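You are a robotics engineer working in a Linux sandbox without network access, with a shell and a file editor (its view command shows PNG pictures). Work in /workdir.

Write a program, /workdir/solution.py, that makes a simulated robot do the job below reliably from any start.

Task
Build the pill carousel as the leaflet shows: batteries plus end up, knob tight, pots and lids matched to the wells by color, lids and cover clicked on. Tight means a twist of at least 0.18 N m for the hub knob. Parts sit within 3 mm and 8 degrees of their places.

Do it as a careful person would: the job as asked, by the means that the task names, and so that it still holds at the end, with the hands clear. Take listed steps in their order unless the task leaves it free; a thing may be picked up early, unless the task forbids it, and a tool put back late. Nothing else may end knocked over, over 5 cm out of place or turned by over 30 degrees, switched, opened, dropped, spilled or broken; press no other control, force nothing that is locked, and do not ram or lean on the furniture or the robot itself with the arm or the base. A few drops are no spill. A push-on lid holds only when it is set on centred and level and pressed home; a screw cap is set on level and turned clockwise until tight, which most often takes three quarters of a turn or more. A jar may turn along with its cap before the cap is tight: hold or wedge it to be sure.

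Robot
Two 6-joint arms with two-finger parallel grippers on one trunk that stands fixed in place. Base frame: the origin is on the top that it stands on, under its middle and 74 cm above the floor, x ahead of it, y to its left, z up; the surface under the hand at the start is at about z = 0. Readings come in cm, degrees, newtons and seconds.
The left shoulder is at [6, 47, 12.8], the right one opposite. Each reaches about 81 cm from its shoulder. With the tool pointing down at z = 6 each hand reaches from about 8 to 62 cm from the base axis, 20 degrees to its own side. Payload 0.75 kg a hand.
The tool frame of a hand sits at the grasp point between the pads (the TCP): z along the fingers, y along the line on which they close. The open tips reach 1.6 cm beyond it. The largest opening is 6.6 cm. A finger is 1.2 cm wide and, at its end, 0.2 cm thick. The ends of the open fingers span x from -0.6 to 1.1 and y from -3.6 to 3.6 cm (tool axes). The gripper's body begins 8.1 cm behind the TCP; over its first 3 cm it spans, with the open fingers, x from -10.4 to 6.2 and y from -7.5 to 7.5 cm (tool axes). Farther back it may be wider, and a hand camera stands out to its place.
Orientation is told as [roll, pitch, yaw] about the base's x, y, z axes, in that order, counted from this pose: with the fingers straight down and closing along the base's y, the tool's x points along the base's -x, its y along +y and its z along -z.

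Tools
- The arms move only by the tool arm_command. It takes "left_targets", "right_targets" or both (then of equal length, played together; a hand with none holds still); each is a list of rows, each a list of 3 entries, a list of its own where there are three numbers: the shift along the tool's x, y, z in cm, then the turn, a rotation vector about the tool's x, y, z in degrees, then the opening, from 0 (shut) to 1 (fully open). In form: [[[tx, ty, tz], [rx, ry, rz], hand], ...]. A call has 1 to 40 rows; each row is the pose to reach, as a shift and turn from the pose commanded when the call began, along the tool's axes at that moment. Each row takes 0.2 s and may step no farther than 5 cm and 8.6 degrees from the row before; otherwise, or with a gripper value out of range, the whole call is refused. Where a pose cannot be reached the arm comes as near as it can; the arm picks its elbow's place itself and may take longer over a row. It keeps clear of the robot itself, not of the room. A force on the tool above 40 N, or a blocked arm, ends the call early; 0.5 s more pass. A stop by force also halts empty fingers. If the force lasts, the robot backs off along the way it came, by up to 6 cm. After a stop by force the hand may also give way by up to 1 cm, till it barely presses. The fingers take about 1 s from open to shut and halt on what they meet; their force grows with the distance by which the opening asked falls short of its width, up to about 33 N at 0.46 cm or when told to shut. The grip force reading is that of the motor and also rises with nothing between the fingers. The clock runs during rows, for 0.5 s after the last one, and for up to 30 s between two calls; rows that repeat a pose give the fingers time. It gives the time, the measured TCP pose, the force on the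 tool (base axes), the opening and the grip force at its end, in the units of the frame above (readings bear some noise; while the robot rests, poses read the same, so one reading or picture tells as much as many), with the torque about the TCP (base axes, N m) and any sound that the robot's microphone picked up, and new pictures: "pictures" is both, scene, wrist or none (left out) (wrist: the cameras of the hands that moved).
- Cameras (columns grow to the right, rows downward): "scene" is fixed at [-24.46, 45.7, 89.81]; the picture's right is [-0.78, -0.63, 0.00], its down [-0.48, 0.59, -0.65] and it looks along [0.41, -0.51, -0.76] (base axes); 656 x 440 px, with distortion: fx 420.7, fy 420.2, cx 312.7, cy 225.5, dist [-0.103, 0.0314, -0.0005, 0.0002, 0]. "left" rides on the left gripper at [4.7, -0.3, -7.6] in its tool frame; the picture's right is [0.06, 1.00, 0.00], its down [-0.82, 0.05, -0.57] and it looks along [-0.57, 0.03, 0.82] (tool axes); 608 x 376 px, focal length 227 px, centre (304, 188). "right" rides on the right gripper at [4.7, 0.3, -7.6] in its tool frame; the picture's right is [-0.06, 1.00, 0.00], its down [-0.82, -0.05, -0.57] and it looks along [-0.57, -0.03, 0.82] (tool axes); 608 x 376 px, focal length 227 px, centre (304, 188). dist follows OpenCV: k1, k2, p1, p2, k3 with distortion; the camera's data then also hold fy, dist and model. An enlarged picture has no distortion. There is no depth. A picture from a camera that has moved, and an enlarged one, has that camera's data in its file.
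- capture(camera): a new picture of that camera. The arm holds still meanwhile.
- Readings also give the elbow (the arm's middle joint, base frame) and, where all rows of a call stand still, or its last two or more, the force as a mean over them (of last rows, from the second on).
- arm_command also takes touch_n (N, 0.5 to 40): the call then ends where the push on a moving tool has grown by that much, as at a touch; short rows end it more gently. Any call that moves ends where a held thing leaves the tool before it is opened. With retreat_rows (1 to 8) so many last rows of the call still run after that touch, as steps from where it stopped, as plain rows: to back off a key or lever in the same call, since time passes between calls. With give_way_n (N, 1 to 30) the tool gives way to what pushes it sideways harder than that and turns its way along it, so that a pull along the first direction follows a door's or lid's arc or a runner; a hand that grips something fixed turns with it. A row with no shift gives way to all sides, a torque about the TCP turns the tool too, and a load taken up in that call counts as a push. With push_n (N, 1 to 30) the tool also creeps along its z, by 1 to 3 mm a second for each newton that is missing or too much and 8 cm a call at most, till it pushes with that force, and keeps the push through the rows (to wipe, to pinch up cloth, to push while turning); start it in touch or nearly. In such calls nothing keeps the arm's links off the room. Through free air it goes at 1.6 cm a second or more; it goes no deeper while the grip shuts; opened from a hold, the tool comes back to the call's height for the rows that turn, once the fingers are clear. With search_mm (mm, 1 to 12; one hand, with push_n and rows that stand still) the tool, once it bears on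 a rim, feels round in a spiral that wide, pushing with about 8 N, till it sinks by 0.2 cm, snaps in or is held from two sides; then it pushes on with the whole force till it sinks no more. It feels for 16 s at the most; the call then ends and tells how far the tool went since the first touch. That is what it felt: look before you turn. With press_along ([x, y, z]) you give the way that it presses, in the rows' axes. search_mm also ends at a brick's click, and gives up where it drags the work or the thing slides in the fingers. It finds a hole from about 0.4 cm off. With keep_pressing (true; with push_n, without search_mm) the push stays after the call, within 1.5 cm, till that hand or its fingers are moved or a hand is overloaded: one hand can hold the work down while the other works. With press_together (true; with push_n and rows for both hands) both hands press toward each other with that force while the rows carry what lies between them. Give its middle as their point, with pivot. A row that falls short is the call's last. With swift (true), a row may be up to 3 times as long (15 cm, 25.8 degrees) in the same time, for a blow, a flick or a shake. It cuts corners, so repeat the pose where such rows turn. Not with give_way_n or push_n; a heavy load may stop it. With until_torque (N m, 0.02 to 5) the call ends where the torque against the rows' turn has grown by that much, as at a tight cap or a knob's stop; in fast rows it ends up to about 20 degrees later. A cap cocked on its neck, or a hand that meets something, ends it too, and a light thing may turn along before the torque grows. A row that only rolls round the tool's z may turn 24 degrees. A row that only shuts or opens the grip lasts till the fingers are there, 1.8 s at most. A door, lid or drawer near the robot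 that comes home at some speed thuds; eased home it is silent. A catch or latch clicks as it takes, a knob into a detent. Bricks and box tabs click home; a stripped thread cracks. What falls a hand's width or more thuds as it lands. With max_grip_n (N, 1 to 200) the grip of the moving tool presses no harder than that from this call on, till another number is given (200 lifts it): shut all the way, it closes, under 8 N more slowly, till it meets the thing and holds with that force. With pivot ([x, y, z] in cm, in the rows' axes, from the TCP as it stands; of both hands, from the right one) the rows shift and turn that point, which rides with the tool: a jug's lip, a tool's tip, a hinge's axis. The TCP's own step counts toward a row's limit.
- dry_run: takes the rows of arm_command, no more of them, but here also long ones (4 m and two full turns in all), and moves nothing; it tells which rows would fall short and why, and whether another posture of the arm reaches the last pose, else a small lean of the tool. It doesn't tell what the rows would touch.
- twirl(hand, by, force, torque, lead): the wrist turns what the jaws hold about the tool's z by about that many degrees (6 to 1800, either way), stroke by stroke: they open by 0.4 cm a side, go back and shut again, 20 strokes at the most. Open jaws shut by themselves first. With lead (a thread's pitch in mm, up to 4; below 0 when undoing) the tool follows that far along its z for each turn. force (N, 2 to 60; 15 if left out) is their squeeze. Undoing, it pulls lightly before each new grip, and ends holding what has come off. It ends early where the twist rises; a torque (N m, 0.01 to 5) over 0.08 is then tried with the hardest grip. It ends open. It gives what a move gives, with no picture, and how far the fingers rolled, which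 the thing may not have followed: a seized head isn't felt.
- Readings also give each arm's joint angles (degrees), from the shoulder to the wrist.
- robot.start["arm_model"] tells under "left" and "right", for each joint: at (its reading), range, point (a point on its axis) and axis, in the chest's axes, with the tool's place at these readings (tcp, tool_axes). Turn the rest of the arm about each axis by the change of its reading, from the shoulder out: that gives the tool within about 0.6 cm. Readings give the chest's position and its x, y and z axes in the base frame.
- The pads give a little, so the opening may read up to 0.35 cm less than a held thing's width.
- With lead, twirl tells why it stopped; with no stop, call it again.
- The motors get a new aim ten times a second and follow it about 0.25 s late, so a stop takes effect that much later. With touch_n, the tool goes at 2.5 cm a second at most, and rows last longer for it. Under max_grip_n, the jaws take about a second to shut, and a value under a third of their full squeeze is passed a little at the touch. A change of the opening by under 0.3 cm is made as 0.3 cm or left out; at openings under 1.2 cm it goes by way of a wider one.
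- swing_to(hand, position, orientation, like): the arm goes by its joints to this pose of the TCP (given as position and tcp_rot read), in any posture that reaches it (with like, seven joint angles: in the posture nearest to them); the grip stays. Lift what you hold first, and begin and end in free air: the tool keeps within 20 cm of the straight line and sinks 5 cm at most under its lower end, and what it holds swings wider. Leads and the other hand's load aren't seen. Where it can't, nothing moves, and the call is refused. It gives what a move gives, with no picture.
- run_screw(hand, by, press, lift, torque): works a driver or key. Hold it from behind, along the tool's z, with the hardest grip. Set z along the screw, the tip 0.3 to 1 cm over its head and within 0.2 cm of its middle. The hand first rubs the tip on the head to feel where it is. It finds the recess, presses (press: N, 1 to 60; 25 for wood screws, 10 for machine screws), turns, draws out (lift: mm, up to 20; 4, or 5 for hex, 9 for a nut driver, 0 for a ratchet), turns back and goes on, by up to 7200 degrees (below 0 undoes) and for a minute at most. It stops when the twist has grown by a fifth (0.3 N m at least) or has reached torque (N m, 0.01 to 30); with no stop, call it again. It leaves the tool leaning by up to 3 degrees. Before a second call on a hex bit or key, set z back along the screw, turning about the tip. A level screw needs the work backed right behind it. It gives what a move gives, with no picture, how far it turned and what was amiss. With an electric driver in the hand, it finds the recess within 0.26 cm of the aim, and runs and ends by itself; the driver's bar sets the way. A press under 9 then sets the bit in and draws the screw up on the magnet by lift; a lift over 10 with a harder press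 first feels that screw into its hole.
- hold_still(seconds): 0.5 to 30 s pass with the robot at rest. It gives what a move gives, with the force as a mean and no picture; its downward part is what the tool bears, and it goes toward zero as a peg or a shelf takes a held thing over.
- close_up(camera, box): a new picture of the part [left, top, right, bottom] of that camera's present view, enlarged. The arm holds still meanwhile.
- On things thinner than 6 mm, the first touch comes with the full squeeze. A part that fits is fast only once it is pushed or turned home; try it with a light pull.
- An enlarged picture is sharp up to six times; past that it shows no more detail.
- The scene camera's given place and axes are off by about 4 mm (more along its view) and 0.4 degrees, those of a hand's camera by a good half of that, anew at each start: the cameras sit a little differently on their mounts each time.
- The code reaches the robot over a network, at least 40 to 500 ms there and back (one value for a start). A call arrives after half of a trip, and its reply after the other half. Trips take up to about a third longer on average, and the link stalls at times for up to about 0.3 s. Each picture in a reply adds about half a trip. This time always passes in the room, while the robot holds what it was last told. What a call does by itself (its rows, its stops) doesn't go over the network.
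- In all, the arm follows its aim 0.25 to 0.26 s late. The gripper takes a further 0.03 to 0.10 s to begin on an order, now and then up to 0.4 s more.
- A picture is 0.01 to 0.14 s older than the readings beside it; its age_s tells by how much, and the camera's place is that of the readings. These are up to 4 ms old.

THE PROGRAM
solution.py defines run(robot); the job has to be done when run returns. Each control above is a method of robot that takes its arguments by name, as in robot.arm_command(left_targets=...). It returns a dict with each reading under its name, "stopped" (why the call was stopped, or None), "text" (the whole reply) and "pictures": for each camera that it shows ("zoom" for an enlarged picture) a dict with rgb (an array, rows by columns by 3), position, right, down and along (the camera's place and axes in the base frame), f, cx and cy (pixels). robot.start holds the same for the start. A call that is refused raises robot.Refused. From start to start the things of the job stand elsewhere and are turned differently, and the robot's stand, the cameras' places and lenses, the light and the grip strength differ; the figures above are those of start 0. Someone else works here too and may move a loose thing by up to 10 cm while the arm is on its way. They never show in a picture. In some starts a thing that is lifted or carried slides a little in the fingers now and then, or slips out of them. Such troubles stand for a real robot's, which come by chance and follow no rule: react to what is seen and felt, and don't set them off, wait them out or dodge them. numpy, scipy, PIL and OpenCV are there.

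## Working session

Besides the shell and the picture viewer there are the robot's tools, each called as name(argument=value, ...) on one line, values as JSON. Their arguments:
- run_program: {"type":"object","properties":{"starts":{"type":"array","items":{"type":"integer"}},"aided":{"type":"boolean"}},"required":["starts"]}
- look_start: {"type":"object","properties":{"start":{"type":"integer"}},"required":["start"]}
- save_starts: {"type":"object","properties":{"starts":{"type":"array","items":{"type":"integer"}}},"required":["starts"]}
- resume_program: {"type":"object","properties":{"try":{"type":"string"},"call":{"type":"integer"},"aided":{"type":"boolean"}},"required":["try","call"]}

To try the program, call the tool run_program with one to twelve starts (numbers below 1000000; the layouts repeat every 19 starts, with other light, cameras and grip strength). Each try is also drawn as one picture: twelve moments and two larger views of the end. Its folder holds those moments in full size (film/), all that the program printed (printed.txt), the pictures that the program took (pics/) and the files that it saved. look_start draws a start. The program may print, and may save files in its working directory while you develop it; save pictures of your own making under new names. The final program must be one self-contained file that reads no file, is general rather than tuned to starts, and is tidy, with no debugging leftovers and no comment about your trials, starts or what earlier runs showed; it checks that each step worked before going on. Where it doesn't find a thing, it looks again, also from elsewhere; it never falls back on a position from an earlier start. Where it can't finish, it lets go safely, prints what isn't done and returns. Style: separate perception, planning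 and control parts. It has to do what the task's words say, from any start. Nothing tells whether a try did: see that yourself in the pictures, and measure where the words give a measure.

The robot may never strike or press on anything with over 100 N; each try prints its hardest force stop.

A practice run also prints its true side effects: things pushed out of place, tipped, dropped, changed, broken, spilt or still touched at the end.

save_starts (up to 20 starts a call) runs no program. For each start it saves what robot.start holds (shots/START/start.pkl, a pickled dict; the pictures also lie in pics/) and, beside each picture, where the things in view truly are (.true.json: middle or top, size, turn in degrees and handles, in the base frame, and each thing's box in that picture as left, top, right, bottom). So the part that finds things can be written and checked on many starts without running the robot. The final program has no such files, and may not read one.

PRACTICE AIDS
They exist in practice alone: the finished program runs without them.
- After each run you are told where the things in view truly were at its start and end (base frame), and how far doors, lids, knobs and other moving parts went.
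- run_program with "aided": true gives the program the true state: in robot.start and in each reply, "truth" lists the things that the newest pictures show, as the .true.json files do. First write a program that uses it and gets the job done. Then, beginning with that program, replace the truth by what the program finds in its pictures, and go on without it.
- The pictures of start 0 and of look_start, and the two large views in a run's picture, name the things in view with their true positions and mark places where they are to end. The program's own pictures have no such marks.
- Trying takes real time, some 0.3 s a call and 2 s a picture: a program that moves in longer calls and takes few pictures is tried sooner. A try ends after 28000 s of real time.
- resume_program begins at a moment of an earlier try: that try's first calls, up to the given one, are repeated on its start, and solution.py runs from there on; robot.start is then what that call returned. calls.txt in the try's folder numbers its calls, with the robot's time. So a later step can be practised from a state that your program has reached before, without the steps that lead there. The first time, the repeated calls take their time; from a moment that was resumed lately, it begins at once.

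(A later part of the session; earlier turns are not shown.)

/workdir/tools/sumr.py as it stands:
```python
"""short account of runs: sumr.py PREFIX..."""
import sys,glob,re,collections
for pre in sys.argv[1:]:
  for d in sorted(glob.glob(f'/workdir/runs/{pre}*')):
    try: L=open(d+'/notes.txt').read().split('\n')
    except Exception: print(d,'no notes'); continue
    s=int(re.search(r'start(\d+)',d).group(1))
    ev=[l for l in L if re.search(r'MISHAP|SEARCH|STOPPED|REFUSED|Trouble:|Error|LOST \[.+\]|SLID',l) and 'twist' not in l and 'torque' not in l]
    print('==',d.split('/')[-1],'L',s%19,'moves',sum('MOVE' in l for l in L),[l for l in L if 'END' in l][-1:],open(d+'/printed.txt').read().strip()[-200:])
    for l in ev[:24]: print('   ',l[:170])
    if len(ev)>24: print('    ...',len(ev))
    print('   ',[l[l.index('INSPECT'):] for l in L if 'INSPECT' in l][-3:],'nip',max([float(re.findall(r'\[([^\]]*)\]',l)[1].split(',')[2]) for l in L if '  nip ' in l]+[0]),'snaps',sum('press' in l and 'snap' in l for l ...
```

run_program(starts=[95,96,98,100,104,110,112,101,105,107,111,106])

```text
start 95: the program ran to its end; ended at 1351 s after 630 calls; force stops 0; side effects: none; picture: runs/028_start95/film.png
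truly, at the start (base frame, cm): carousel base middle [24.3, 0.3, 3.5], turned -89.0 degrees; battery middle [7.4, 32.0, 2.5], turned -8.0 degrees; battery middle [18.6, 44.8, 2.5], turned 54.0 degrees; pill pot middle [4.7, -12.6, 1.7], turned -177.0 degrees; pill pot middle [24.3, -51.5, 1.7], turned 61.0 degrees; pill pot middle [25.1, -35.3, 1.7], turned -51.0 degrees; pill pot middle [16.4, -35.0, 1.7], turned 18.0 degrees; pill pot middle [26.8, -29.0, 1.7], turned -95.0 degrees; pill pot middle [9.3, -21.4, 1.7], turned -71.0 degrees; pill pot middle [19.8, -17.4, 1.7], turned -73.0 degrees; brass bushing middle [6.8, -3.4, 1.9], turned 101.0 degrees; day wheel middle [32.5, 27.1, 1.8], turned -80.0 degrees; pill pot lid middle [35.2, -50.2, 0.6], turned -17.0 degrees; pill pot lid middle [47.2, -27.7, 0.6], turned -124.0 degrees; pill pot lid middle [30.8, -18.9, 0.6], turned -98.0 degrees; pill pot lid middle [33.9, -35.7, 0.6], turned -82.0 degrees
truly, at the end (base frame, cm): carousel base middle [24.3, 0.3, 3.5], turned -89.0 degrees; pill pot middle [19.3, 3.2, 4.5], turned 154.0 degrees; pill pot middle [21.6, 8.4, 4.5], turned -162.0 degrees; pill pot middle [27.0, 9.7, 4.5], turned 25.0 degrees; pill pot middle [31.3, 6.2, 4.5], turned 124.0 degrees; pill pot middle [31.4, 0.7, 4.5], turned -81.0 degrees; pill pot middle [27.1, -2.9, 4.5], turned -28.0 degrees; pill pot middle [21.7, -1.7, 4.5], turned -58.0 degrees; day wheel middle [25.6, 3.4, 4.2], turned -89.0 degrees; pill pot lid middle [19.3, 3.2, 6.1], turned 73.0 degrees; pill pot lid middle [21.6, 8.4, 5.9], turned -124.0 degrees; pill pot lid middle [27.0, 9.7, 5.9], turned -97.0 degrees; pill pot lid middle [31.3, 6.2, 5.9], turned -38.0 degrees; pill pot lid middle [31.4, 0.7, 5.9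], turned 22.0 degrees; pill pot lid middle [27.1, -2.9, 6.1], turned 172.0 degrees; pill pot lid middle [21.7, -1.7, 5.9], turned 72.0 degrees
The carousel is built.

start 96: the program ran to its end; ended at 1616 s after 689 calls; force stops 0; side effects: none; picture: runs/028_start96/film.png
truly, at the start (base frame, cm): carousel base middle [36.0, 10.3, 3.5], turned 3.0 degrees; battery middle [27.6, 29.9, 2.5], turned -125.0 degrees; battery middle [8.6, 14.0, 2.5], turned -106.0 degrees; pill pot middle [25.9, -8.3, 1.7], turned -116.0 degrees; pill pot middle [33.8, -49.1, 1.7], turned -66.0 degrees; pill pot middle [25.7, -33.3, 1.7], turned -75.0 degrees; pill pot middle [6.8, -22.0, 1.7], turned -132.0 degrees; pill pot middle [33.1, -21.7, 1.7], turned -82.0 degrees; pill pot middle [23.1, -20.0, 1.7], turned -118.0 degrees; pill pot middle [30.7, -15.7, 1.7], turned -80.0 degrees; brass bushing middle [17.1, 39.6, 1.9], turned -168.0 degrees; day wheel middle [41.3, 37.0, 1.8], turned -180.0 degrees; pill pot lid middle [32.4, -36.8, 0.6], turned -170.0 degrees; pill pot lid middle [57.8, -19.8, 0.6], turned -114.0 degrees; pill pot lid middle [39.7, -10.0, 0.6], turned -126.0 degrees; pill pot lid middle [41.3, -38.0, 0.6], turned -72.0 degrees
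truly, at the end (base frame, cm): carousel base middle [35.9, 10.4, 3.5], turned 3.0 degrees; battery middle [46.5, 10.5, 4.9], turned -122.0 degrees; pill pot middle [33.1, 5.4, 4.5], turned -84.0 degrees; pill pot middle [28.0, 7.5, 4.5], turned -3.0 degrees; pill pot middle [26.5, 12.9, 4.5], turned -58.0 degrees; pill pot middle [35.2, 17.7, 4.5], turned -4.0 degrees; pill pot middle [39.0, 13.5, 4.5], turned -152.0 degrees; pill pot middle [38.0, 8.1, 4.5], turned -1.0 degrees; day wheel middle [32.8, 11.8, 4.2], turned 3.0 degrees; pill pot lid middle [33.1, 5.4, 5.9], turned -63.0 degrees; pill pot lid middle [28.0, 7.5, 5.9], turned -95.0 degrees; pill pot lid middle [26.5, 12.9, 5.9], turned -123.0 degrees; pill pot lid middle [29.7, 17.4, 5.9], turned 25.0 degrees; pill pot lid middle [35.2, 17.7, 5.9], turned 21.0 degrees; pill pot lid middle [39.0, 13.5, 5.9], turned -48.0 degrees; pill pot lid middle [38.0, 8.1, 5.9], turned 101.0 degrees
The carousel is built.

start 98: the program ran to its end; ended at 1300 s after 655 calls; force stops 0; side effects: none; picture: runs/028_start98/film.png
truly, at the start (base frame, cm): carousel base middle [35.6, 5.4, 3.5], turned -91.0 degrees; battery middle [19.2, 13.0, 2.5], turned 78.0 degrees; battery middle [21.8, 22.9, 2.5], turned -3.0 degrees; pill pot middle [10.3, -2.4, 1.7], turned -177.0 degrees; pill pot middle [28.9, -42.4, 1.7], turned 83.0 degrees; pill pot middle [23.6, -24.1, 1.7], turned -61.0 degrees; pill pot middle [10.9, -29.6, 1.7], turned 66.0 degrees; pill pot middle [30.3, -21.7, 1.7], turned -63.0 degrees; pill pot middle [21.5, -12.7, 1.7], turned -45.0 degrees; pill pot middle [28.6, -14.2, 1.7], turned 52.0 degrees; day wheel middle [41.0, 33.5, 1.8], turned -65.0 degrees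; pill pot lid middle [44.6, -43.2, 0.6], turned 154.0 degrees; pill pot lid middle [51.4, -23.5, 0.6], turned 93.0 degrees; pill pot lid middle [36.6, -13.1, 0.6], turned -110.0 degrees; pill pot lid middle [35.6, -31.0, 0.6], turned -61.0 degrees; pill pot lid middle [44.9, -13.3, 0.6], turned 57.0 degrees
truly, at the end (base frame, cm): carousel base middle [35.5, 5.5, 3.5], turned -91.0 degrees; battery middle [38.8, -5.0, 4.9], turned 17.0 degrees; battery middle [35.1, -5.1, 4.9], turned -3.0 degrees; pill pot middle [30.7, 8.9, 4.5], turned -91.0 degrees; pill pot middle [33.4, 13.8, 4.5], turned -174.0 degrees; pill pot middle [38.9, 14.8, 4.5], turned -33.0 degrees; pill pot middle [43.0, 11.0, 4.5], turned 106.0 degrees; pill pot middle [42.7, 5.5, 4.5], turned -38.0 degrees; pill pot middle [38.1, 2.2, 4.5], turned -15.0 degrees; pill pot middle [32.8, 3.7, 4.5], turned 63.0 degrees; day wheel middle [37.1, 8.6, 4.2], turned -93.0 degrees; pill pot lid middle [30.7, 8.9, 5.9], turned -150.0 degrees; pill pot lid middle [33.4, 13.8, 5.9], turned 179.0 degrees; pill pot lid middle [38.9, 14.8, 5.9], turned -68.0 degrees; pill pot lid middle [43.0, 11.0, 5.9], turned 9.0 degrees; pill pot lid middle [42.7, 5.5, 5.9], turned 80.0 degrees
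The carousel is built.

start 100: the program ran to its end; ended at 1278 s after 605 calls; force stops 0; side effects: none; picture: runs/028_start100/film.png
truly, at the start (base frame, cm): carousel base middle [37.6, -5.8, 3.5], turned 87.0 degrees; battery middle [24.1, 43.3, 2.5], turned 3.0 degrees; battery middle [17.9, 35.4, 2.5], turned -162.0 degrees; pill pot middle [25.1, -26.7, 1.7], turned 163.0 degrees; pill pot middle [28.1, -47.8, 1.7], turned -58.0 degrees; pill pot middle [31.6, -39.6, 1.7], turned -86.0 degrees; pill pot middle [22.8, -38.4, 1.7], turned 3.0 degrees; pill pot middle [31.2, -32.0, 1.7], turned -83.0 degrees; pill pot middle [6.0, -18.7, 1.7], turned -108.0 degrees; pill pot middle [31.0, -26.0, 1.7], turned -90.0 degrees; brass bushing middle [21.1, -16.6, 1.9], turned 76.0 degrees; day wheel middle [39.1, 25.6, 1.8], turned -61.0 degrees; pill pot lid middle [36.9, -50.4, 0.6], turned 46.0 degrees; pill pot lid middle [53.5, -31.2, 0.6], turned -113.0 degrees; pill pot lid middle [36.8, -23.7, 0.6], turned 92.0 degrees; pill pot lid middle [38.0, -41.9, 0.6], turned -92.0 degrees
truly, at the end (base frame, cm): carousel base middle [37.6, -5.8, 3.5], turned 87.0 degrees; pill pot middle [42.5, -9.2, 4.5], turned 161.0 degrees; pill pot middle [39.8, -14.2, 4.5], turned -35.0 degrees; pill pot middle [34.4, -15.2, 4.5], turned 0.0 degrees; pill pot middle [30.2, -11.4, 4.5], turned 17.0 degrees; pill pot middle [30.5, -5.9, 4.5], turned -113.0 degrees; pill pot middle [34.9, -2.6, 4.5], turned -81.0 degrees; pill pot middle [40.3, -4.2, 4.5], turned -69.0 degrees; day wheel middle [36.1, -8.9, 4.2], turned 87.0 degrees; pill pot lid middle [42.5, -9.2, 5.9], turned 119.0 degrees; pill pot lid middle [39.8, -14.2, 5.9],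 turned -58.0 degrees; pill pot lid middle [34.4, -15.2, 5.9], turned 134.0 degrees; pill pot lid middle [30.2, -11.4, 5.9], turned -65.0 degrees; pill pot lid middle [30.5, -5.9, 5.9], turned 69.0 degrees; pill pot lid middle [34.9, -2.6, 5.9], turned 48.0 degrees; pill pot lid middle [40.3, -4.2, 5.9], turned 52.0 degrees
The carousel is built.

start 104: the program ran to its end; ended at 1307 s after 660 calls; force stops 0; side effects: none; picture: runs/028_start104/film.png
truly, at the start (base frame, cm): carousel base middle [32.5, 5.9, 3.5], turned -90.0 degrees; battery middle [22.5, 34.2, 2.5], turned 6.0 degrees; battery middle [7.8, 33.6, 2.5], turned 84.0 degrees; pill pot middle [14.5, -13.5, 1.7], turned -111.0 degrees; pill pot middle [19.3, -40.2, 1.7], turned -44.0 degrees; pill pot middle [31.5, -29.2, 1.7], turned 170.0 degrees; pill pot middle [14.3, -26.2, 1.7], turned -111.0 degrees; pill pot middle [20.8, -13.8, 1.7], turned -70.0 degrees; pill pot middle [28.3, -21.6, 1.7], turned -85.0 degrees; pill pot middle [31.3, -12.0, 1.7], turned -112.0 degrees; brass bushing middle [36.5, 52.4, 1.9], turned -1.0 degrees; day wheel middle [40.3, 34.2, 1.8], turned -79.0 degrees; pill pot lid middle [33.5, -45.3, 0.6], turned 161.0 degrees; pill pot lid middle [45.6, -26.0, 0.6], turned -89.0 degrees; pill pot lid middle [46.4, -12.7, 0.6], turned 47.0 degrees; pill pot lid middle [39.0, -33.4, 0.6], turned -73.0 degrees
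truly, at the end (base frame, cm): carousel base middle [32.5, 6.0, 3.5], turned -90.0 degrees; pill pot middle [27.5, 9.2, 4.5], turned -128.0 degrees; pill pot middle [30.0, 14.1, 4.5], turned 43.0 degrees; pill pot middle [35.5, 15.2, 4.5], turned -147.0 degrees; pill pot middle [39.8, 11.6, 4.5], turned -38.0 degrees; pill pot middle [39.6, 6.1, 4.5], turned -60.0 degrees; pill pot middle [35.2, 2.8, 4.5], turned -58.0 degrees; pill pot middle [29.8, 4.1, 4.5], turned -97.0 degrees; brass bushing middle [34.0, 9.1, 4.3], turned -76.0 degrees; day wheel middle [33.9, 9.0, 4.2], turned -91.0 degrees; pill pot lid middle [27.5, 9.2, 5.9], turned -126.0 degrees; pill pot lid middle [30.0, 14.1, 5.9], turned -2.0 degrees; pill pot lid middle [35.5, 15.2, 5.9], turned 137.0 degrees; pill pot lid middle [39.8, 11.6, 5.9], turned 15.0 degrees; pill pot lid middle [39.6, 6.1, 5.9], turned 7.0 degrees; pill pot lid middle [35.2, 2.8, 5.9], turned 41.0 degrees
The carousel is built.

start 110: the program ran to its end; ended at 1568 s after 727 calls; force stops 0; side effects: none; picture: runs/028_start110/film.png
truly, at the start (base frame, cm): carousel base middle [28.2, 9.4, 3.5], turned -90.0 degrees; battery middle [15.6, 56.1, 2.5], turned 102.0 degrees; battery middle [10.5, 33.9, 2.5], turned 132.0 degrees; pill pot middle [11.2, -4.5, 1.7], turned 140.0 degrees; pill pot middle [10.7, -27.0, 1.7], turned -7.0 degrees; pill pot middle [27.4, -26.0, 1.7], turned -75.0 degrees; pill pot middle [8.1, -19.6, 1.7], turned 64.0 degrees; pill pot middle [22.2, -12.5, 1.7], turned -67.0 degrees; pill pot middle [15.2, -12.3, 1.7], turned -2.0 degrees; pill pot middle [30.6, -14.0, 1.7], turned -11.0 degrees; brass bushing middle [12.5, 26.9, 1.9], turned -78.0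 degrees; day wheel middle [35.2, 40.2, 1.8], turned -69.0 degrees; pill pot lid middle [21.6, -36.6, 0.6], turned 0.0 degrees; pill pot lid middle [52.0, -15.9, 0.6], turned -126.0 degrees; pill pot lid middle [40.3, -9.8, 0.6], turned -92.0 degrees; pill pot lid middle [38.4, -27.0, 0.6], turned -77.0 degrees
truly, at the end (base frame, cm): carousel base middle [28.0, 9.4, 3.5], turned -89.0 degrees; pill pot middle [23.0, 12.8, 4.5], turned 78.0 degrees; pill pot middle [25.6, 17.8, 4.5], turned 37.0 degrees; pill pot middle [30.9, 18.9, 4.5], turned -47.0 degrees; pill pot middle [35.2, 15.3, 4.5], turned 92.0 degrees; pill pot middle [35.1, 9.8, 4.5], turned 82.0 degrees; pill pot middle [30.7, 6.4, 4.5], turned 28.0 degrees; pill pot middle [25.3, 7.7, 4.5], turned 20.0 degrees; day wheel middle [29.4, 12.6, 4.2], turned -91.0 degrees; pill pot lid middle [23.0, 12.8, 5.9], turned 28.0 degrees; pill pot lid middle [25.6, 17.8, 5.9], turned -8.0 degrees; pill pot lid middle [30.9, 18.9, 5.9], turned -4.0 degrees; pill pot lid middle [35.2, 15.3, 5.9], turned -19.0 degrees; pill pot lid middle [35.1, 9.8, 5.9], turned -77.0 degrees; pill pot lid middle [30.7, 6.4, 5.9], turned -95.0 degrees; pill pot lid middle [25.3, 7.6, 6.1], turned 10.0 degrees
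The carousel is built.

start 112: the program ran to its end; ended at 1474 s after 695 calls; force stops 0; side effects: none; picture: runs/028_start112/film.png
truly, at the start (base frame, cm): carousel base middle [32.5, 5.9, 3.5], turned -90.0 degrees; battery middle [42.7, 55.2, 2.5], turned 69.0 degrees; battery middle [18.4, 47.1, 2.5], turned -157.0 degrees; pill pot middle [16.6, -0.2, 1.7], turned 3.0 degrees; pill pot middle [6.8, -30.8, 1.7], turned 141.0 degrees; pill pot middle [22.5, -29.3, 1.7], turned 41.0 degrees; pill pot middle [6.1, -19.8, 1.7], turned 131.0 degrees; pill pot middle [27.4, -17.8, 1.7], turned 102.0 degrees; pill pot middle [10.4, -8.9, 1.7], turned -105.0 degrees; pill pot middle [21.6, -12.6, 1.7], turned 93.0 degrees; brass bushing middle [48.6, 8.2, 1.9], turned -150.0 degrees; day wheel middle [39.2, 34.1, 1.8], turned -70.0 degrees; pill pot lid middle [27.3, -38.3, 0.6], turned -164.0 degrees; pill pot lid middle [54.0, -21.3, 0.6], turned -101.0 degrees; pill pot lid middle [40.0, -14.9, 0.6], turned -100.0 degrees; pill pot lid middle [37.1, -32.0, 0.6], turned -67.0 degrees
truly, at the end (base frame, cm): carousel base middle [32.4, 6.0, 3.5], turned -90.0 degrees; pill pot middle [27.6, 8.8, 4.5], turned -56.0 degrees; pill pot middle [39.6, 12.1, 4.5], turned -165.0 degrees; pill pot middle [39.8, 6.5, 4.5], turned 119.0 degrees; pill pot middle [35.6, 2.8, 4.5], turned -71.0 degrees; pill pot middle [30.1, 3.9, 4.5], turned 113.0 degrees; brass bushing middle [33.9, 9.1, 4.3], turned -163.0 degrees; day wheel middle [33.9, 9.1, 4.2], turned -88.0 degrees; pill pot lid middle [27.6, 8.8, 5.9], turned -132.0 degrees; pill pot lid middle [29.8, 13.9, 5.9], turned 7.0 degrees; pill pot lid middle [35.1, 15.4, 5.9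], turned 6.0 degrees; pill pot lid middle [39.6, 12.1, 5.9], turned -7.0 degrees; pill pot lid middle [39.8, 6.5, 5.9], turned 150.0 degrees; pill pot lid middle [35.6, 2.8, 5.9], turned -11.0 degrees; pill pot lid middle [30.1, 3.9, 5.9], turned 3.0 degrees; battery cover middle [34.0, -4.5, 5.7], turned -90.0 degrees
The carousel is built.

start 101: the program ran to its end; ended at 1463 s after 673 calls; force stops 0; side effects: none; picture: runs/028_start101/film.png
truly, at the start (base frame, cm): carousel base middle [32.3, 5.4, 3.5], turned -90.0 degrees; battery middle [32.0, 56.2, 2.5], turned 170.0 degrees; battery middle [25.4, 49.7, 2.5], turned -120.0 degrees; pill pot middle [19.6, -12.9, 1.7], turned -61.0 degrees; pill pot middle [21.7, -43.3, 1.7], turned 146.0 degrees; pill pot middle [30.8, -29.8, 1.7], turned 144.0 degrees; pill pot middle [23.5, -29.7, 1.7], turned 34.0 degrees; pill pot middle [30.4, -22.5, 1.7], turned -85.0 degrees; pill pot middle [19.0, -19.6, 1.7], turned -70.0 degrees; pill pot middle [29.2, -13.2, 1.7], turned -46.0 degrees; brass bushing middle [19.9, 40.2, 1.9], turned 21.0 degrees; day wheel middle [39.7, 33.2, 1.8], turned -73.0 degrees; pill pot lid middle [46.7, -39.4, 0.6], turned 160.0 degrees; pill pot lid middle [49.7, -20.9, 0.6], turned -137.0 degrees; pill pot lid middle [36.0, -12.7, 0.6], turned -178.0 degrees; pill pot lid middle [37.5, -29.7, 0.6], turned -99.0 degrees
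truly, at the end (base frame, cm): carousel base middle [32.2, 5.6, 3.5], turned -89.0 degrees; pill pot middle [39.4, 11.8, 4.5], turned 108.0 degrees; pill pot middle [39.5, 6.2, 4.5], turned -55.0 degrees; pill pot middle [35.2, 2.6, 4.5], turned -55.0 degrees; pill pot middle [29.8, 3.6, 4.5], turned -29.0 degrees; day wheel middle [33.7, 8.8, 4.2], turned -89.0 degrees; pill pot lid middle [27.2, 8.7, 5.9], turned -154.0 degrees; pill pot lid middle [29.6, 13.7, 5.9], turned -45.0 degrees; pill pot lid middle [34.9, 15.1, 5.9], turned -131.0 degrees; pill pot lid middle [39.4, 11.8, 5.9], turned -24.0 degrees; pill pot lid middle [39.5, 6.1, 6.1], turned -81.0 degrees; pill pot lid middle [35.2, 2.6, 5.9], turned 108.0 degrees; pill pot lid middle [29.8, 3.6, 5.9], turned -48.0 degrees; battery cover middle [33.9, -4.9, 5.7], turned 91.0 degrees; hub knob middle [33.7, 8.7, 7.1], turned 142.0 degrees
The carousel is built.

start 105: the program ran to its end; ended at 1344 s after 639 calls; force stops 0; side effects: none; picture: runs/028_start105/film.png
truly, at the start (base frame, cm): carousel base middle [30.7, -0.7, 3.5], turned -89.0 degrees; battery middle [8.7, 9.8, 2.5], turned 16.0 degrees; battery middle [19.8, 41.9, 2.5], turned -106.0 degrees; pill pot middle [14.2, -16.2, 1.7], turned -41.0 degrees; pill pot middle [25.1, -51.2, 1.7], turned 47.0 degrees; pill pot middle [26.5, -38.4, 1.7], turned -113.0 degrees; pill pot middle [1.8, -28.4, 1.7], turned 10.0 degrees; pill pot middle [23.1, -22.0, 1.7], turned -104.0 degrees; pill pot middle [14.5, -28.3, 1.7], turned -20.0 degrees; pill pot middle [31.5, -18.9, 1.7], turned -65.0 degrees; brass bushing middle [46.0, 8.0, 1.9], turned 175.0 degrees; day wheel middle [38.7, 26.6, 1.8], turned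 -177.0 degrees; pill pot lid middle [40.4, -47.9, 0.6], turned -35.0 degrees; pill pot lid middle [46.0, -27.2, 0.6], turned -113.0 degrees; pill pot lid middle [38.5, -20.0, 0.6], turned -96.0 degrees; pill pot lid middle [30.2, -28.0, 0.6], turned -67.0 degrees
truly, at the end (base frame, cm): carousel base middle [30.6, -0.6, 3.5], turned -88.0 degrees; pill pot middle [25.6, 2.2, 4.5], turned -84.0 degrees; pill pot middle [27.9, 7.3, 4.5], turned -175.0 degrees; pill pot middle [33.2, 8.8, 4.5], turned -39.0 degrees; pill pot middle [37.7, 5.4, 4.5], turned -107.0 degrees; pill pot middle [37.8, -0.2, 4.5], turned -101.0 degrees; pill pot middle [33.6, -3.7, 4.5], turned 57.0 degrees; pill pot middle [28.2, -2.7, 4.5], turned -78.0 degrees; brass bushing middle [32.0, 2.5, 4.3], turned 162.0 degrees; day wheel middle [32.0, 2.5, 4.2], turned -88.0 degrees; pill pot lid middle [25.6, 2.2, 5.9], turned 57.0 degrees; pill pot lid middle [27.9, 7.3, 5.9], turned -96.0 degrees; pill pot lid middle [33.2, 8.8, 5.9], turned -34.0 degrees; pill pot lid middle [37.7, 5.4, 5.9], turned 22.0 degrees; pill pot lid middle [37.8, -0.2, 5.9], turned -12.0 degrees; pill pot lid middle [33.6, -3.7, 6.1], turned -54.0 degrees
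The carousel is built.

start 107: the program ran to its end; ended at 1402 s after 675 calls; force stops 0; side effects: none; picture: runs/028_start107/film.png
truly, at the start (base frame, cm): carousel base middle [32.5, 5.9, 3.5], turned -90.0 degrees; battery middle [21.2, 48.5, 2.5], turned -117.0 degrees; battery middle [13.4, 29.1, 2.5], turned 0.0 degrees; pill pot middle [9.1, -1.8, 1.7], turned 54.0 degrees; pill pot middle [26.7, -38.5, 1.7], turned 148.0 degrees; pill pot middle [13.4, -23.0, 1.7], turned -93.0 degrees; pill pot middle [22.3, -13.4, 1.7], turned -90.0 degrees; pill pot middle [25.8, -24.4, 1.7], turned -95.0 degrees; pill pot middle [30.3, -15.3, 1.7], turned 100.0 degrees; brass bushing middle [22.4, 37.9, 1.9], turned 62.0 degrees; day wheel middle [39.5, 34.3, 1.8], turned -61.0 degrees; pill pot lid middle [42.9, -38.6, 0.6], turned -30.0 degrees; pill pot lid middle [62.6, -18.9, 0.6], turned 156.0 degrees; pill pot lid middle [47.4, -13.1, 0.6], turned 118.0 degrees; pill pot lid middle [39.5, -30.1, 0.6], turned -77.0 degrees; pill pot lid middle [48.6, -2.9, 0.6], turned -76.0 degrees
truly, at the end (base frame, cm): carousel base middle [32.3, 6.0, 3.5], turned -89.0 degrees; pill pot middle [27.4, 9.0, 4.5], turned -18.0 degrees; pill pot middle [35.0, 15.5, 4.5], turned -53.0 degrees; pill pot middle [39.5, 12.1, 4.5], turned -44.0 degrees; pill pot middle [39.7, 6.6, 4.5], turned -75.0 degrees; pill pot middle [35.4, 3.0, 4.5], turned -19.0 degrees; pill pot middle [29.9, 4.0, 4.5], turned 134.0 degrees; day wheel middle [33.8, 9.2, 4.2], turned -88.0 degrees; pill pot lid middle [27.4, 9.0, 5.9], turned 16.0 degrees; pill pot lid middle [29.6, 14.1, 5.9], turned 39.0 degrees; pill pot lid middle [35.0, 15.5, 5.9], turned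 152.0 degrees; pill pot lid middle [39.5, 12.1, 5.9], turned 0.0 degrees; pill pot lid middle [39.7, 6.6, 5.9], turned -91.0 degrees; pill pot lid middle [35.4, 3.0, 5.9], turned 10.0 degrees; pill pot lid middle [29.9, 4.0, 5.9], turned -15.0 degrees; battery cover middle [34.0, -4.5, 5.7], turned 91.0 degrees
The carousel is built.

start 111: the program ran to its end; ended at 1554 s after 717 calls; force stops 0; side effects: none; picture: runs/028_start111/film.png
truly, at the start (base frame, cm): carousel base middle [27.7, 12.0, 3.5], turned -90.0 degrees; battery middle [7.8, 19.6, 2.5], turned 159.0 degrees; battery middle [11.3, 33.6, 1.3], turned 3.0 degrees; pill pot middle [10.2, -1.9, 1.7], turned 41.0 degrees; pill pot middle [4.7, -29.8, 1.7], turned -31.0 degrees; pill pot middle [24.5, -30.0, 1.7], turned -73.0 degrees; pill pot middle [16.6, -32.8, 1.7], turned 131.0 degrees; pill pot middle [25.7, -19.8, 1.7], turned -112.0 degrees; pill pot middle [10.1, -17.5, 1.7], turned 144.0 degrees; pill pot middle [19.0, -6.3, 1.7], turned -178.0 degrees; brass bushing middle [10.5, 11.5, 1.9], turned -152.0 degrees; day wheel middle [43.5, 57.3, 1.8], turned -89.0 degrees; pill pot lid middle [34.2, -31.8, 0.6], turned -99.0 degrees; pill pot lid middle [40.8, -18.1, 0.6], turned -103.0 degrees; pill pot lid middle [31.4, -8.1, 0.6], turned -68.0 degrees; pill pot lid middle [33.5, -24.6, 0.6], turned -84.0 degrees
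truly, at the end (base frame, cm): carousel base middle [27.7, 12.1, 3.5], turned -90.0 degrees; pill pot middle [22.8, 15.5, 4.5], turned -52.0 degrees; pill pot middle [30.9, 21.4, 4.5], turned -46.0 degrees; pill pot middle [35.1, 17.7, 4.5], turned -169.0 degrees; pill pot middle [34.8, 12.2, 4.5], turned -129.0 degrees; pill pot middle [30.3, 8.8, 4.5], turned 156.0 degrees; pill pot middle [24.9, 10.3, 4.5], turned 178.0 degrees; day wheel middle [29.1, 15.2, 4.2], turned -93.0 degrees; pill pot lid middle [22.8, 15.5, 5.9], turned -74.0 degrees; pill pot lid middle [25.3, 20.4, 5.9], turned -30.0 degrees; pill pot lid middle [30.9, 21.4, 5.9], turned -10.0 degrees; pill pot lid middle [35.1, 17.7, 5.9], turned -43.0 degrees; pill pot lid middle [34.8, 12.2, 5.9], turned 165.0 degrees; pill pot lid middle [30.3, 8.8, 5.9], turned 117.0 degrees; pill pot lid middle [24.9, 10.3, 5.9], turned 19.0 degrees; battery cover middle [29.2, 1.6, 5.7], turned 90.0 degrees
The carousel is built.

start 106: the program ran to its end; ended at 1538 s after 733 calls; force stops 0; side effects: none; picture: runs/028_start106/film.png
truly, at the start (base frame, cm): carousel base middle [31.4, 7.9, 3.5], turned -79.0 degrees; battery middle [24.0, 59.2, 2.5], turned -108.0 degrees; battery middle [21.3, 30.9, 2.5], turned 89.0 degrees; pill pot middle [23.7, -12.5, 1.7], turned 113.0 degrees; pill pot middle [17.2, -33.2, 1.7], turned -1.0 degrees; pill pot middle [26.9, -30.7, 1.7], turned -75.0 degrees; pill pot middle [7.0, -20.3, 1.7], turned -60.0 degrees; pill pot middle [29.8, -24.4, 1.7], turned -99.0 degrees; pill pot middle [15.2, -23.6, 1.7], turned -29.0 degrees; pill pot middle [31.3, -13.0, 1.7], turned 162.0 degrees; brass bushing middle [34.3, 28.0, 1.9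], turned 62.0 degrees; day wheel middle [49.3, 41.1, 1.8], turned -177.0 degrees; pill pot lid middle [35.0, -36.2, 0.6], turned 85.0 degrees; pill pot lid middle [55.6, -20.5, 0.6], turned -105.0 degrees; pill pot lid middle [41.0, -11.8, 0.6], turned -88.0 degrees; pill pot lid middle [38.5, -29.4, 0.6], turned -79.0 degrees
truly, at the end (base frame, cm): carousel base middle [31.3, 8.1, 3.5], turned -79.0 degrees; pill pot middle [37.4, 15.3, 4.5], turned -19.0 degrees; pill pot middle [38.5, 9.8, 4.5], turned -105.0 degrees; pill pot middle [34.8, 5.6, 4.5], turned -5.0 degrees; pill pot middle [29.3, 5.8, 4.5], turned -171.0 degrees; brass bushing middle [32.2, 11.5, 4.3], turned 43.0 degrees; day wheel middle [32.2, 11.5, 4.2], turned -79.0 degrees; pill pot lid middle [25.9, 10.4, 5.9], turned 141.0 degrees; pill pot lid middle [27.5, 15.7, 5.9], turned -65.0 degrees; pill pot lid middle [32.5, 18.0, 5.9], turned -49.0 degrees; pill pot lid middle [37.4, 15.3, 5.9], turned -8.0 degrees; pill pot lid middle [38.5, 9.8, 5.9], turned 28.0 degrees; pill pot lid middle [34.8, 5.6, 5.9], turned 110.0 degrees; pill pot lid middle [29.3, 5.8, 5.9], turned 58.0 degrees; battery cover middle [34.8, -1.9, 5.7], turned 102.0 degrees; hub knob middle [32.1, 11.4, 7.1], turned 86.0 degrees
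The carousel is built.
```

```bash
cd /workdir; cp -r src bak/src_09; python tools/sumr.py 028 | cut -c1-200 | sed 's/The carousel is built./OK/; s/; the commanded.*//'
```

```text
== 028_start100 L 5 moves 23 ['[605 p111 1516s] END cpu 121.24'] OK
    [49 p21 248s] MISHAP the battery is not where it was 
    [50 p21 249s] SEARCH battery [24.03 43.44]
    ['INSPECT [] [-0.12 -0.09  0.5 ]'] nip 0.53 snaps 8 forces [('17', 8), ('2', 1), ('22', 1)]
== 028_start101 L 6 moves 29 ['[673 p121 1745s] END cpu 162.37'] OK
    ['INSPECT [] [-0.04 -0.02  0.19]'] nip 0.51 snaps 7 forces [('17', 7), ('2', 1)]
== 028_start104 L 9 moves 29 ['[660 p120 1571s] END cpu 198.87'] OK
    [371 p72 943s] MISHAP the pink pot does not go home 
    ['INSPECT [] [ 0.12 -0.06 -1.83]'] nip 0.47 snaps 8 forces [('17', 8), ('2', 1), ('22', 1)]
== 028_start105 L 10 moves 26 ['[639 p115 1575s] END cpu 140.23'] OK
    ['INSPECT [] [ 0.07 -0.13  0.04]'] nip 0.55 snaps 8 forces [('17', 8), ('22', 2), ('2', 1)]
== 028_start106 L 11 moves 33 ['[733 p132 1707s] END cpu 166.92'] OK
    [98 p30 337s] MISHAP the fingers missed the cover 
    [100 p30 339s] SEARCH cover [38.72 56.64]
    [621 p115 1474s]    in hand pink lid sup 0.60 270 SLID pos [ 0.46 -0.08  1.78] moved [ 0.21 -0.09 -0.15] [-0.96 10.19  0.26] tint [348.49   0.44   0.65]
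    [621 p115 1474s] MISHAP the pink lid has slid in the fingers 
    ['INSPECT [] [ 0.05  0.11 -1.07]'] nip 0.6 snaps 8 forces [('17', 8), ('22', 2), ('2', 1)]
== 028_start107 L 12 moves 30 ['[675 p123 1597s] END cpu 156.83'] OK
    [53 p21 256s] MISHAP the fingers missed the battery 
    [55 p21 259s] SEARCH battery [13.77 28.81]
    ['INSPECT [] [0.   0.02 0.5 ]'] nip 0.51 snaps 8 forces [('17', 8), ('2', 1)]
== 028_start110 L 15 moves 32 ['[727 p134 1720s] END cpu 179.64'] OK
    [44 p20 239s] LOST ['battery']
    [44 p20 239s] SEARCH battery [16.59 56.32]
    [184 p53 530s] MISHAP the left arm fell short 
    [191 p54 539s] MISHAP the left arm fell short 
    [285 p59 754s] STOPPED stopped in row 1 (left hand): the held thing left the tool
    [285 p59 754s] MISHAP stopped in row 1 (left hand): the held thing left the tool
    ['INSPECT [] [-0.04 -0.09 -2.06]'] nip 0.66 snaps 7 forces [('17', 7), ('2', 2), ('22', 1)]
== 028_start111 L 16 moves 32 ['[717 p130 1765s] END cpu 180.50'] OK
    [44 p20 264s] LOST ['battery']
    [44 p20 264s] SEARCH battery [ 7.91 19.66]
    [373 p75 998s]    in hand pink pot sup 0.63 241 SLID pos [ 0.27 -0.08  3.53] moved [ 0.12 -0.07  0.34] [-0.01  2.92 -0.04] tint [330.     0.54   0.16]
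    ['INSPECT [] [ 0.06 -0.05 -2.65]'] nip 0.54 snaps 8 forces [('17', 8), ('22', 2), ('2', 1)]
== 028_start112 L 17 moves 30 ['[695 p124 1678s] END cpu 160.53'] OK
    [192 p47 523s] MISHAP the knob is not where it was 
    [193 p47 525s] SEARCH knob [21.4  36.86]
    ['INSPECT [] [0.08 0.   1.51]'] nip 0.54 snaps 8 forces [('17', 8), ('2', 1)]
== 028_start95 L 0 moves 26 ['[630 p118 1662s] END cpu 157.89'] OK
    [44 p20 273s] LOST ['bushing']
    [44 p20 273s] SEARCH bushing [ 25.98 -11.89]
    ['INSPECT [] [ 0.14 -0.09 -0.53]'] nip 0.59 snaps 7 forces [('17', 7), ('22', 3), ('2', 1)]
== 028_start96 L 1 moves 31 ['[689 p126 1796s] END cpu 159.14'] OK
    ['INSPECT [] [ 0.07 -0.04  0.13]'] nip 0.6 snaps 8 forces [('17', 8), ('2', 1), ('22', 1)]
== 028_start98 L 3 moves 29 ['[655 p120 1563s] END cpu 156.74'] OK
    [164 p43 457s] MISHAP the fingers missed the knob 
    [166 p43 459s] SEARCH knob [18.07 29.91]
    ['INSPECT [] [-0.    0.02 -2.45]'] nip 0.62 snaps 7 forces [('17', 7), ('2', 1)]
```

```bash
cd /workdir && wc -l src/*.py && ls runs | tail -15 && cat tools/build.py && cat tools/sh.sh
```

```text
   206 src/a_geometry.py
   119 src/b_robot.py
   128 src/c_parts.py
   279 src/d_fit.py
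   102 src/e_belief.py
   258 src/f_sight.py
   291 src/g_plan.py
   207 src/h_control.py
   565 src/i_job.py
  2155 total
027_start90
027_start92
027_start94
028_start100
028_start101
028_start104
028_start105
028_start106
028_start107
028_start110
028_start111
028_start112
028_start95
028_start96
028_start98
"""build.py final | build.py dev [experiment.py] [run:call]"""
import sys, glob, re
text=''.join(open(f).read() for f in sorted(glob.glob('/workdir/src/*.py')))
if sys.argv[1]=='final':
    text=''.join(l for l in text.splitlines(True) if not l.rstrip().endswith('#dev'))
else:
    text="import os; os.environ['OMP_NUM_THREADS']=os.environ['OPENBLAS_NUM_THREADS']='1'\n"+text.replace('def run(robot):','def _main(robot):')+open('/workdir/tools/harness.py').read()
    for f in sys.argv[2:]:
        if ':' in f: text+='\nRESUME = (%r, %s)\n'%tuple(f.split(':'))
        else: text+='\n\n'+open(f).read()
compile(text,'solution','exec'); open('/workdir/solution.py','w').write(text); print(len(text.splitlines()),'lines')
#!/bin/bash
# sh.sh RUN FROM TO
awk -F'[][ ]' -v a=$2 -v b=$3 '$2>=a && $2<=b' /workdir/runs/$1/notes.txt | grep -v "verify\|audit\|cand \|sup 0.00 0\|travel " | sed 's/tint.*//; s/ [0-9]*s\]/]/; s/  */ /g' | cut -c1-${4:-175} | awk '/line up/{sub(/.*line up/,""); s=s $0; next} {if(s!="")print "      LU",s; s=""; print}'
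```

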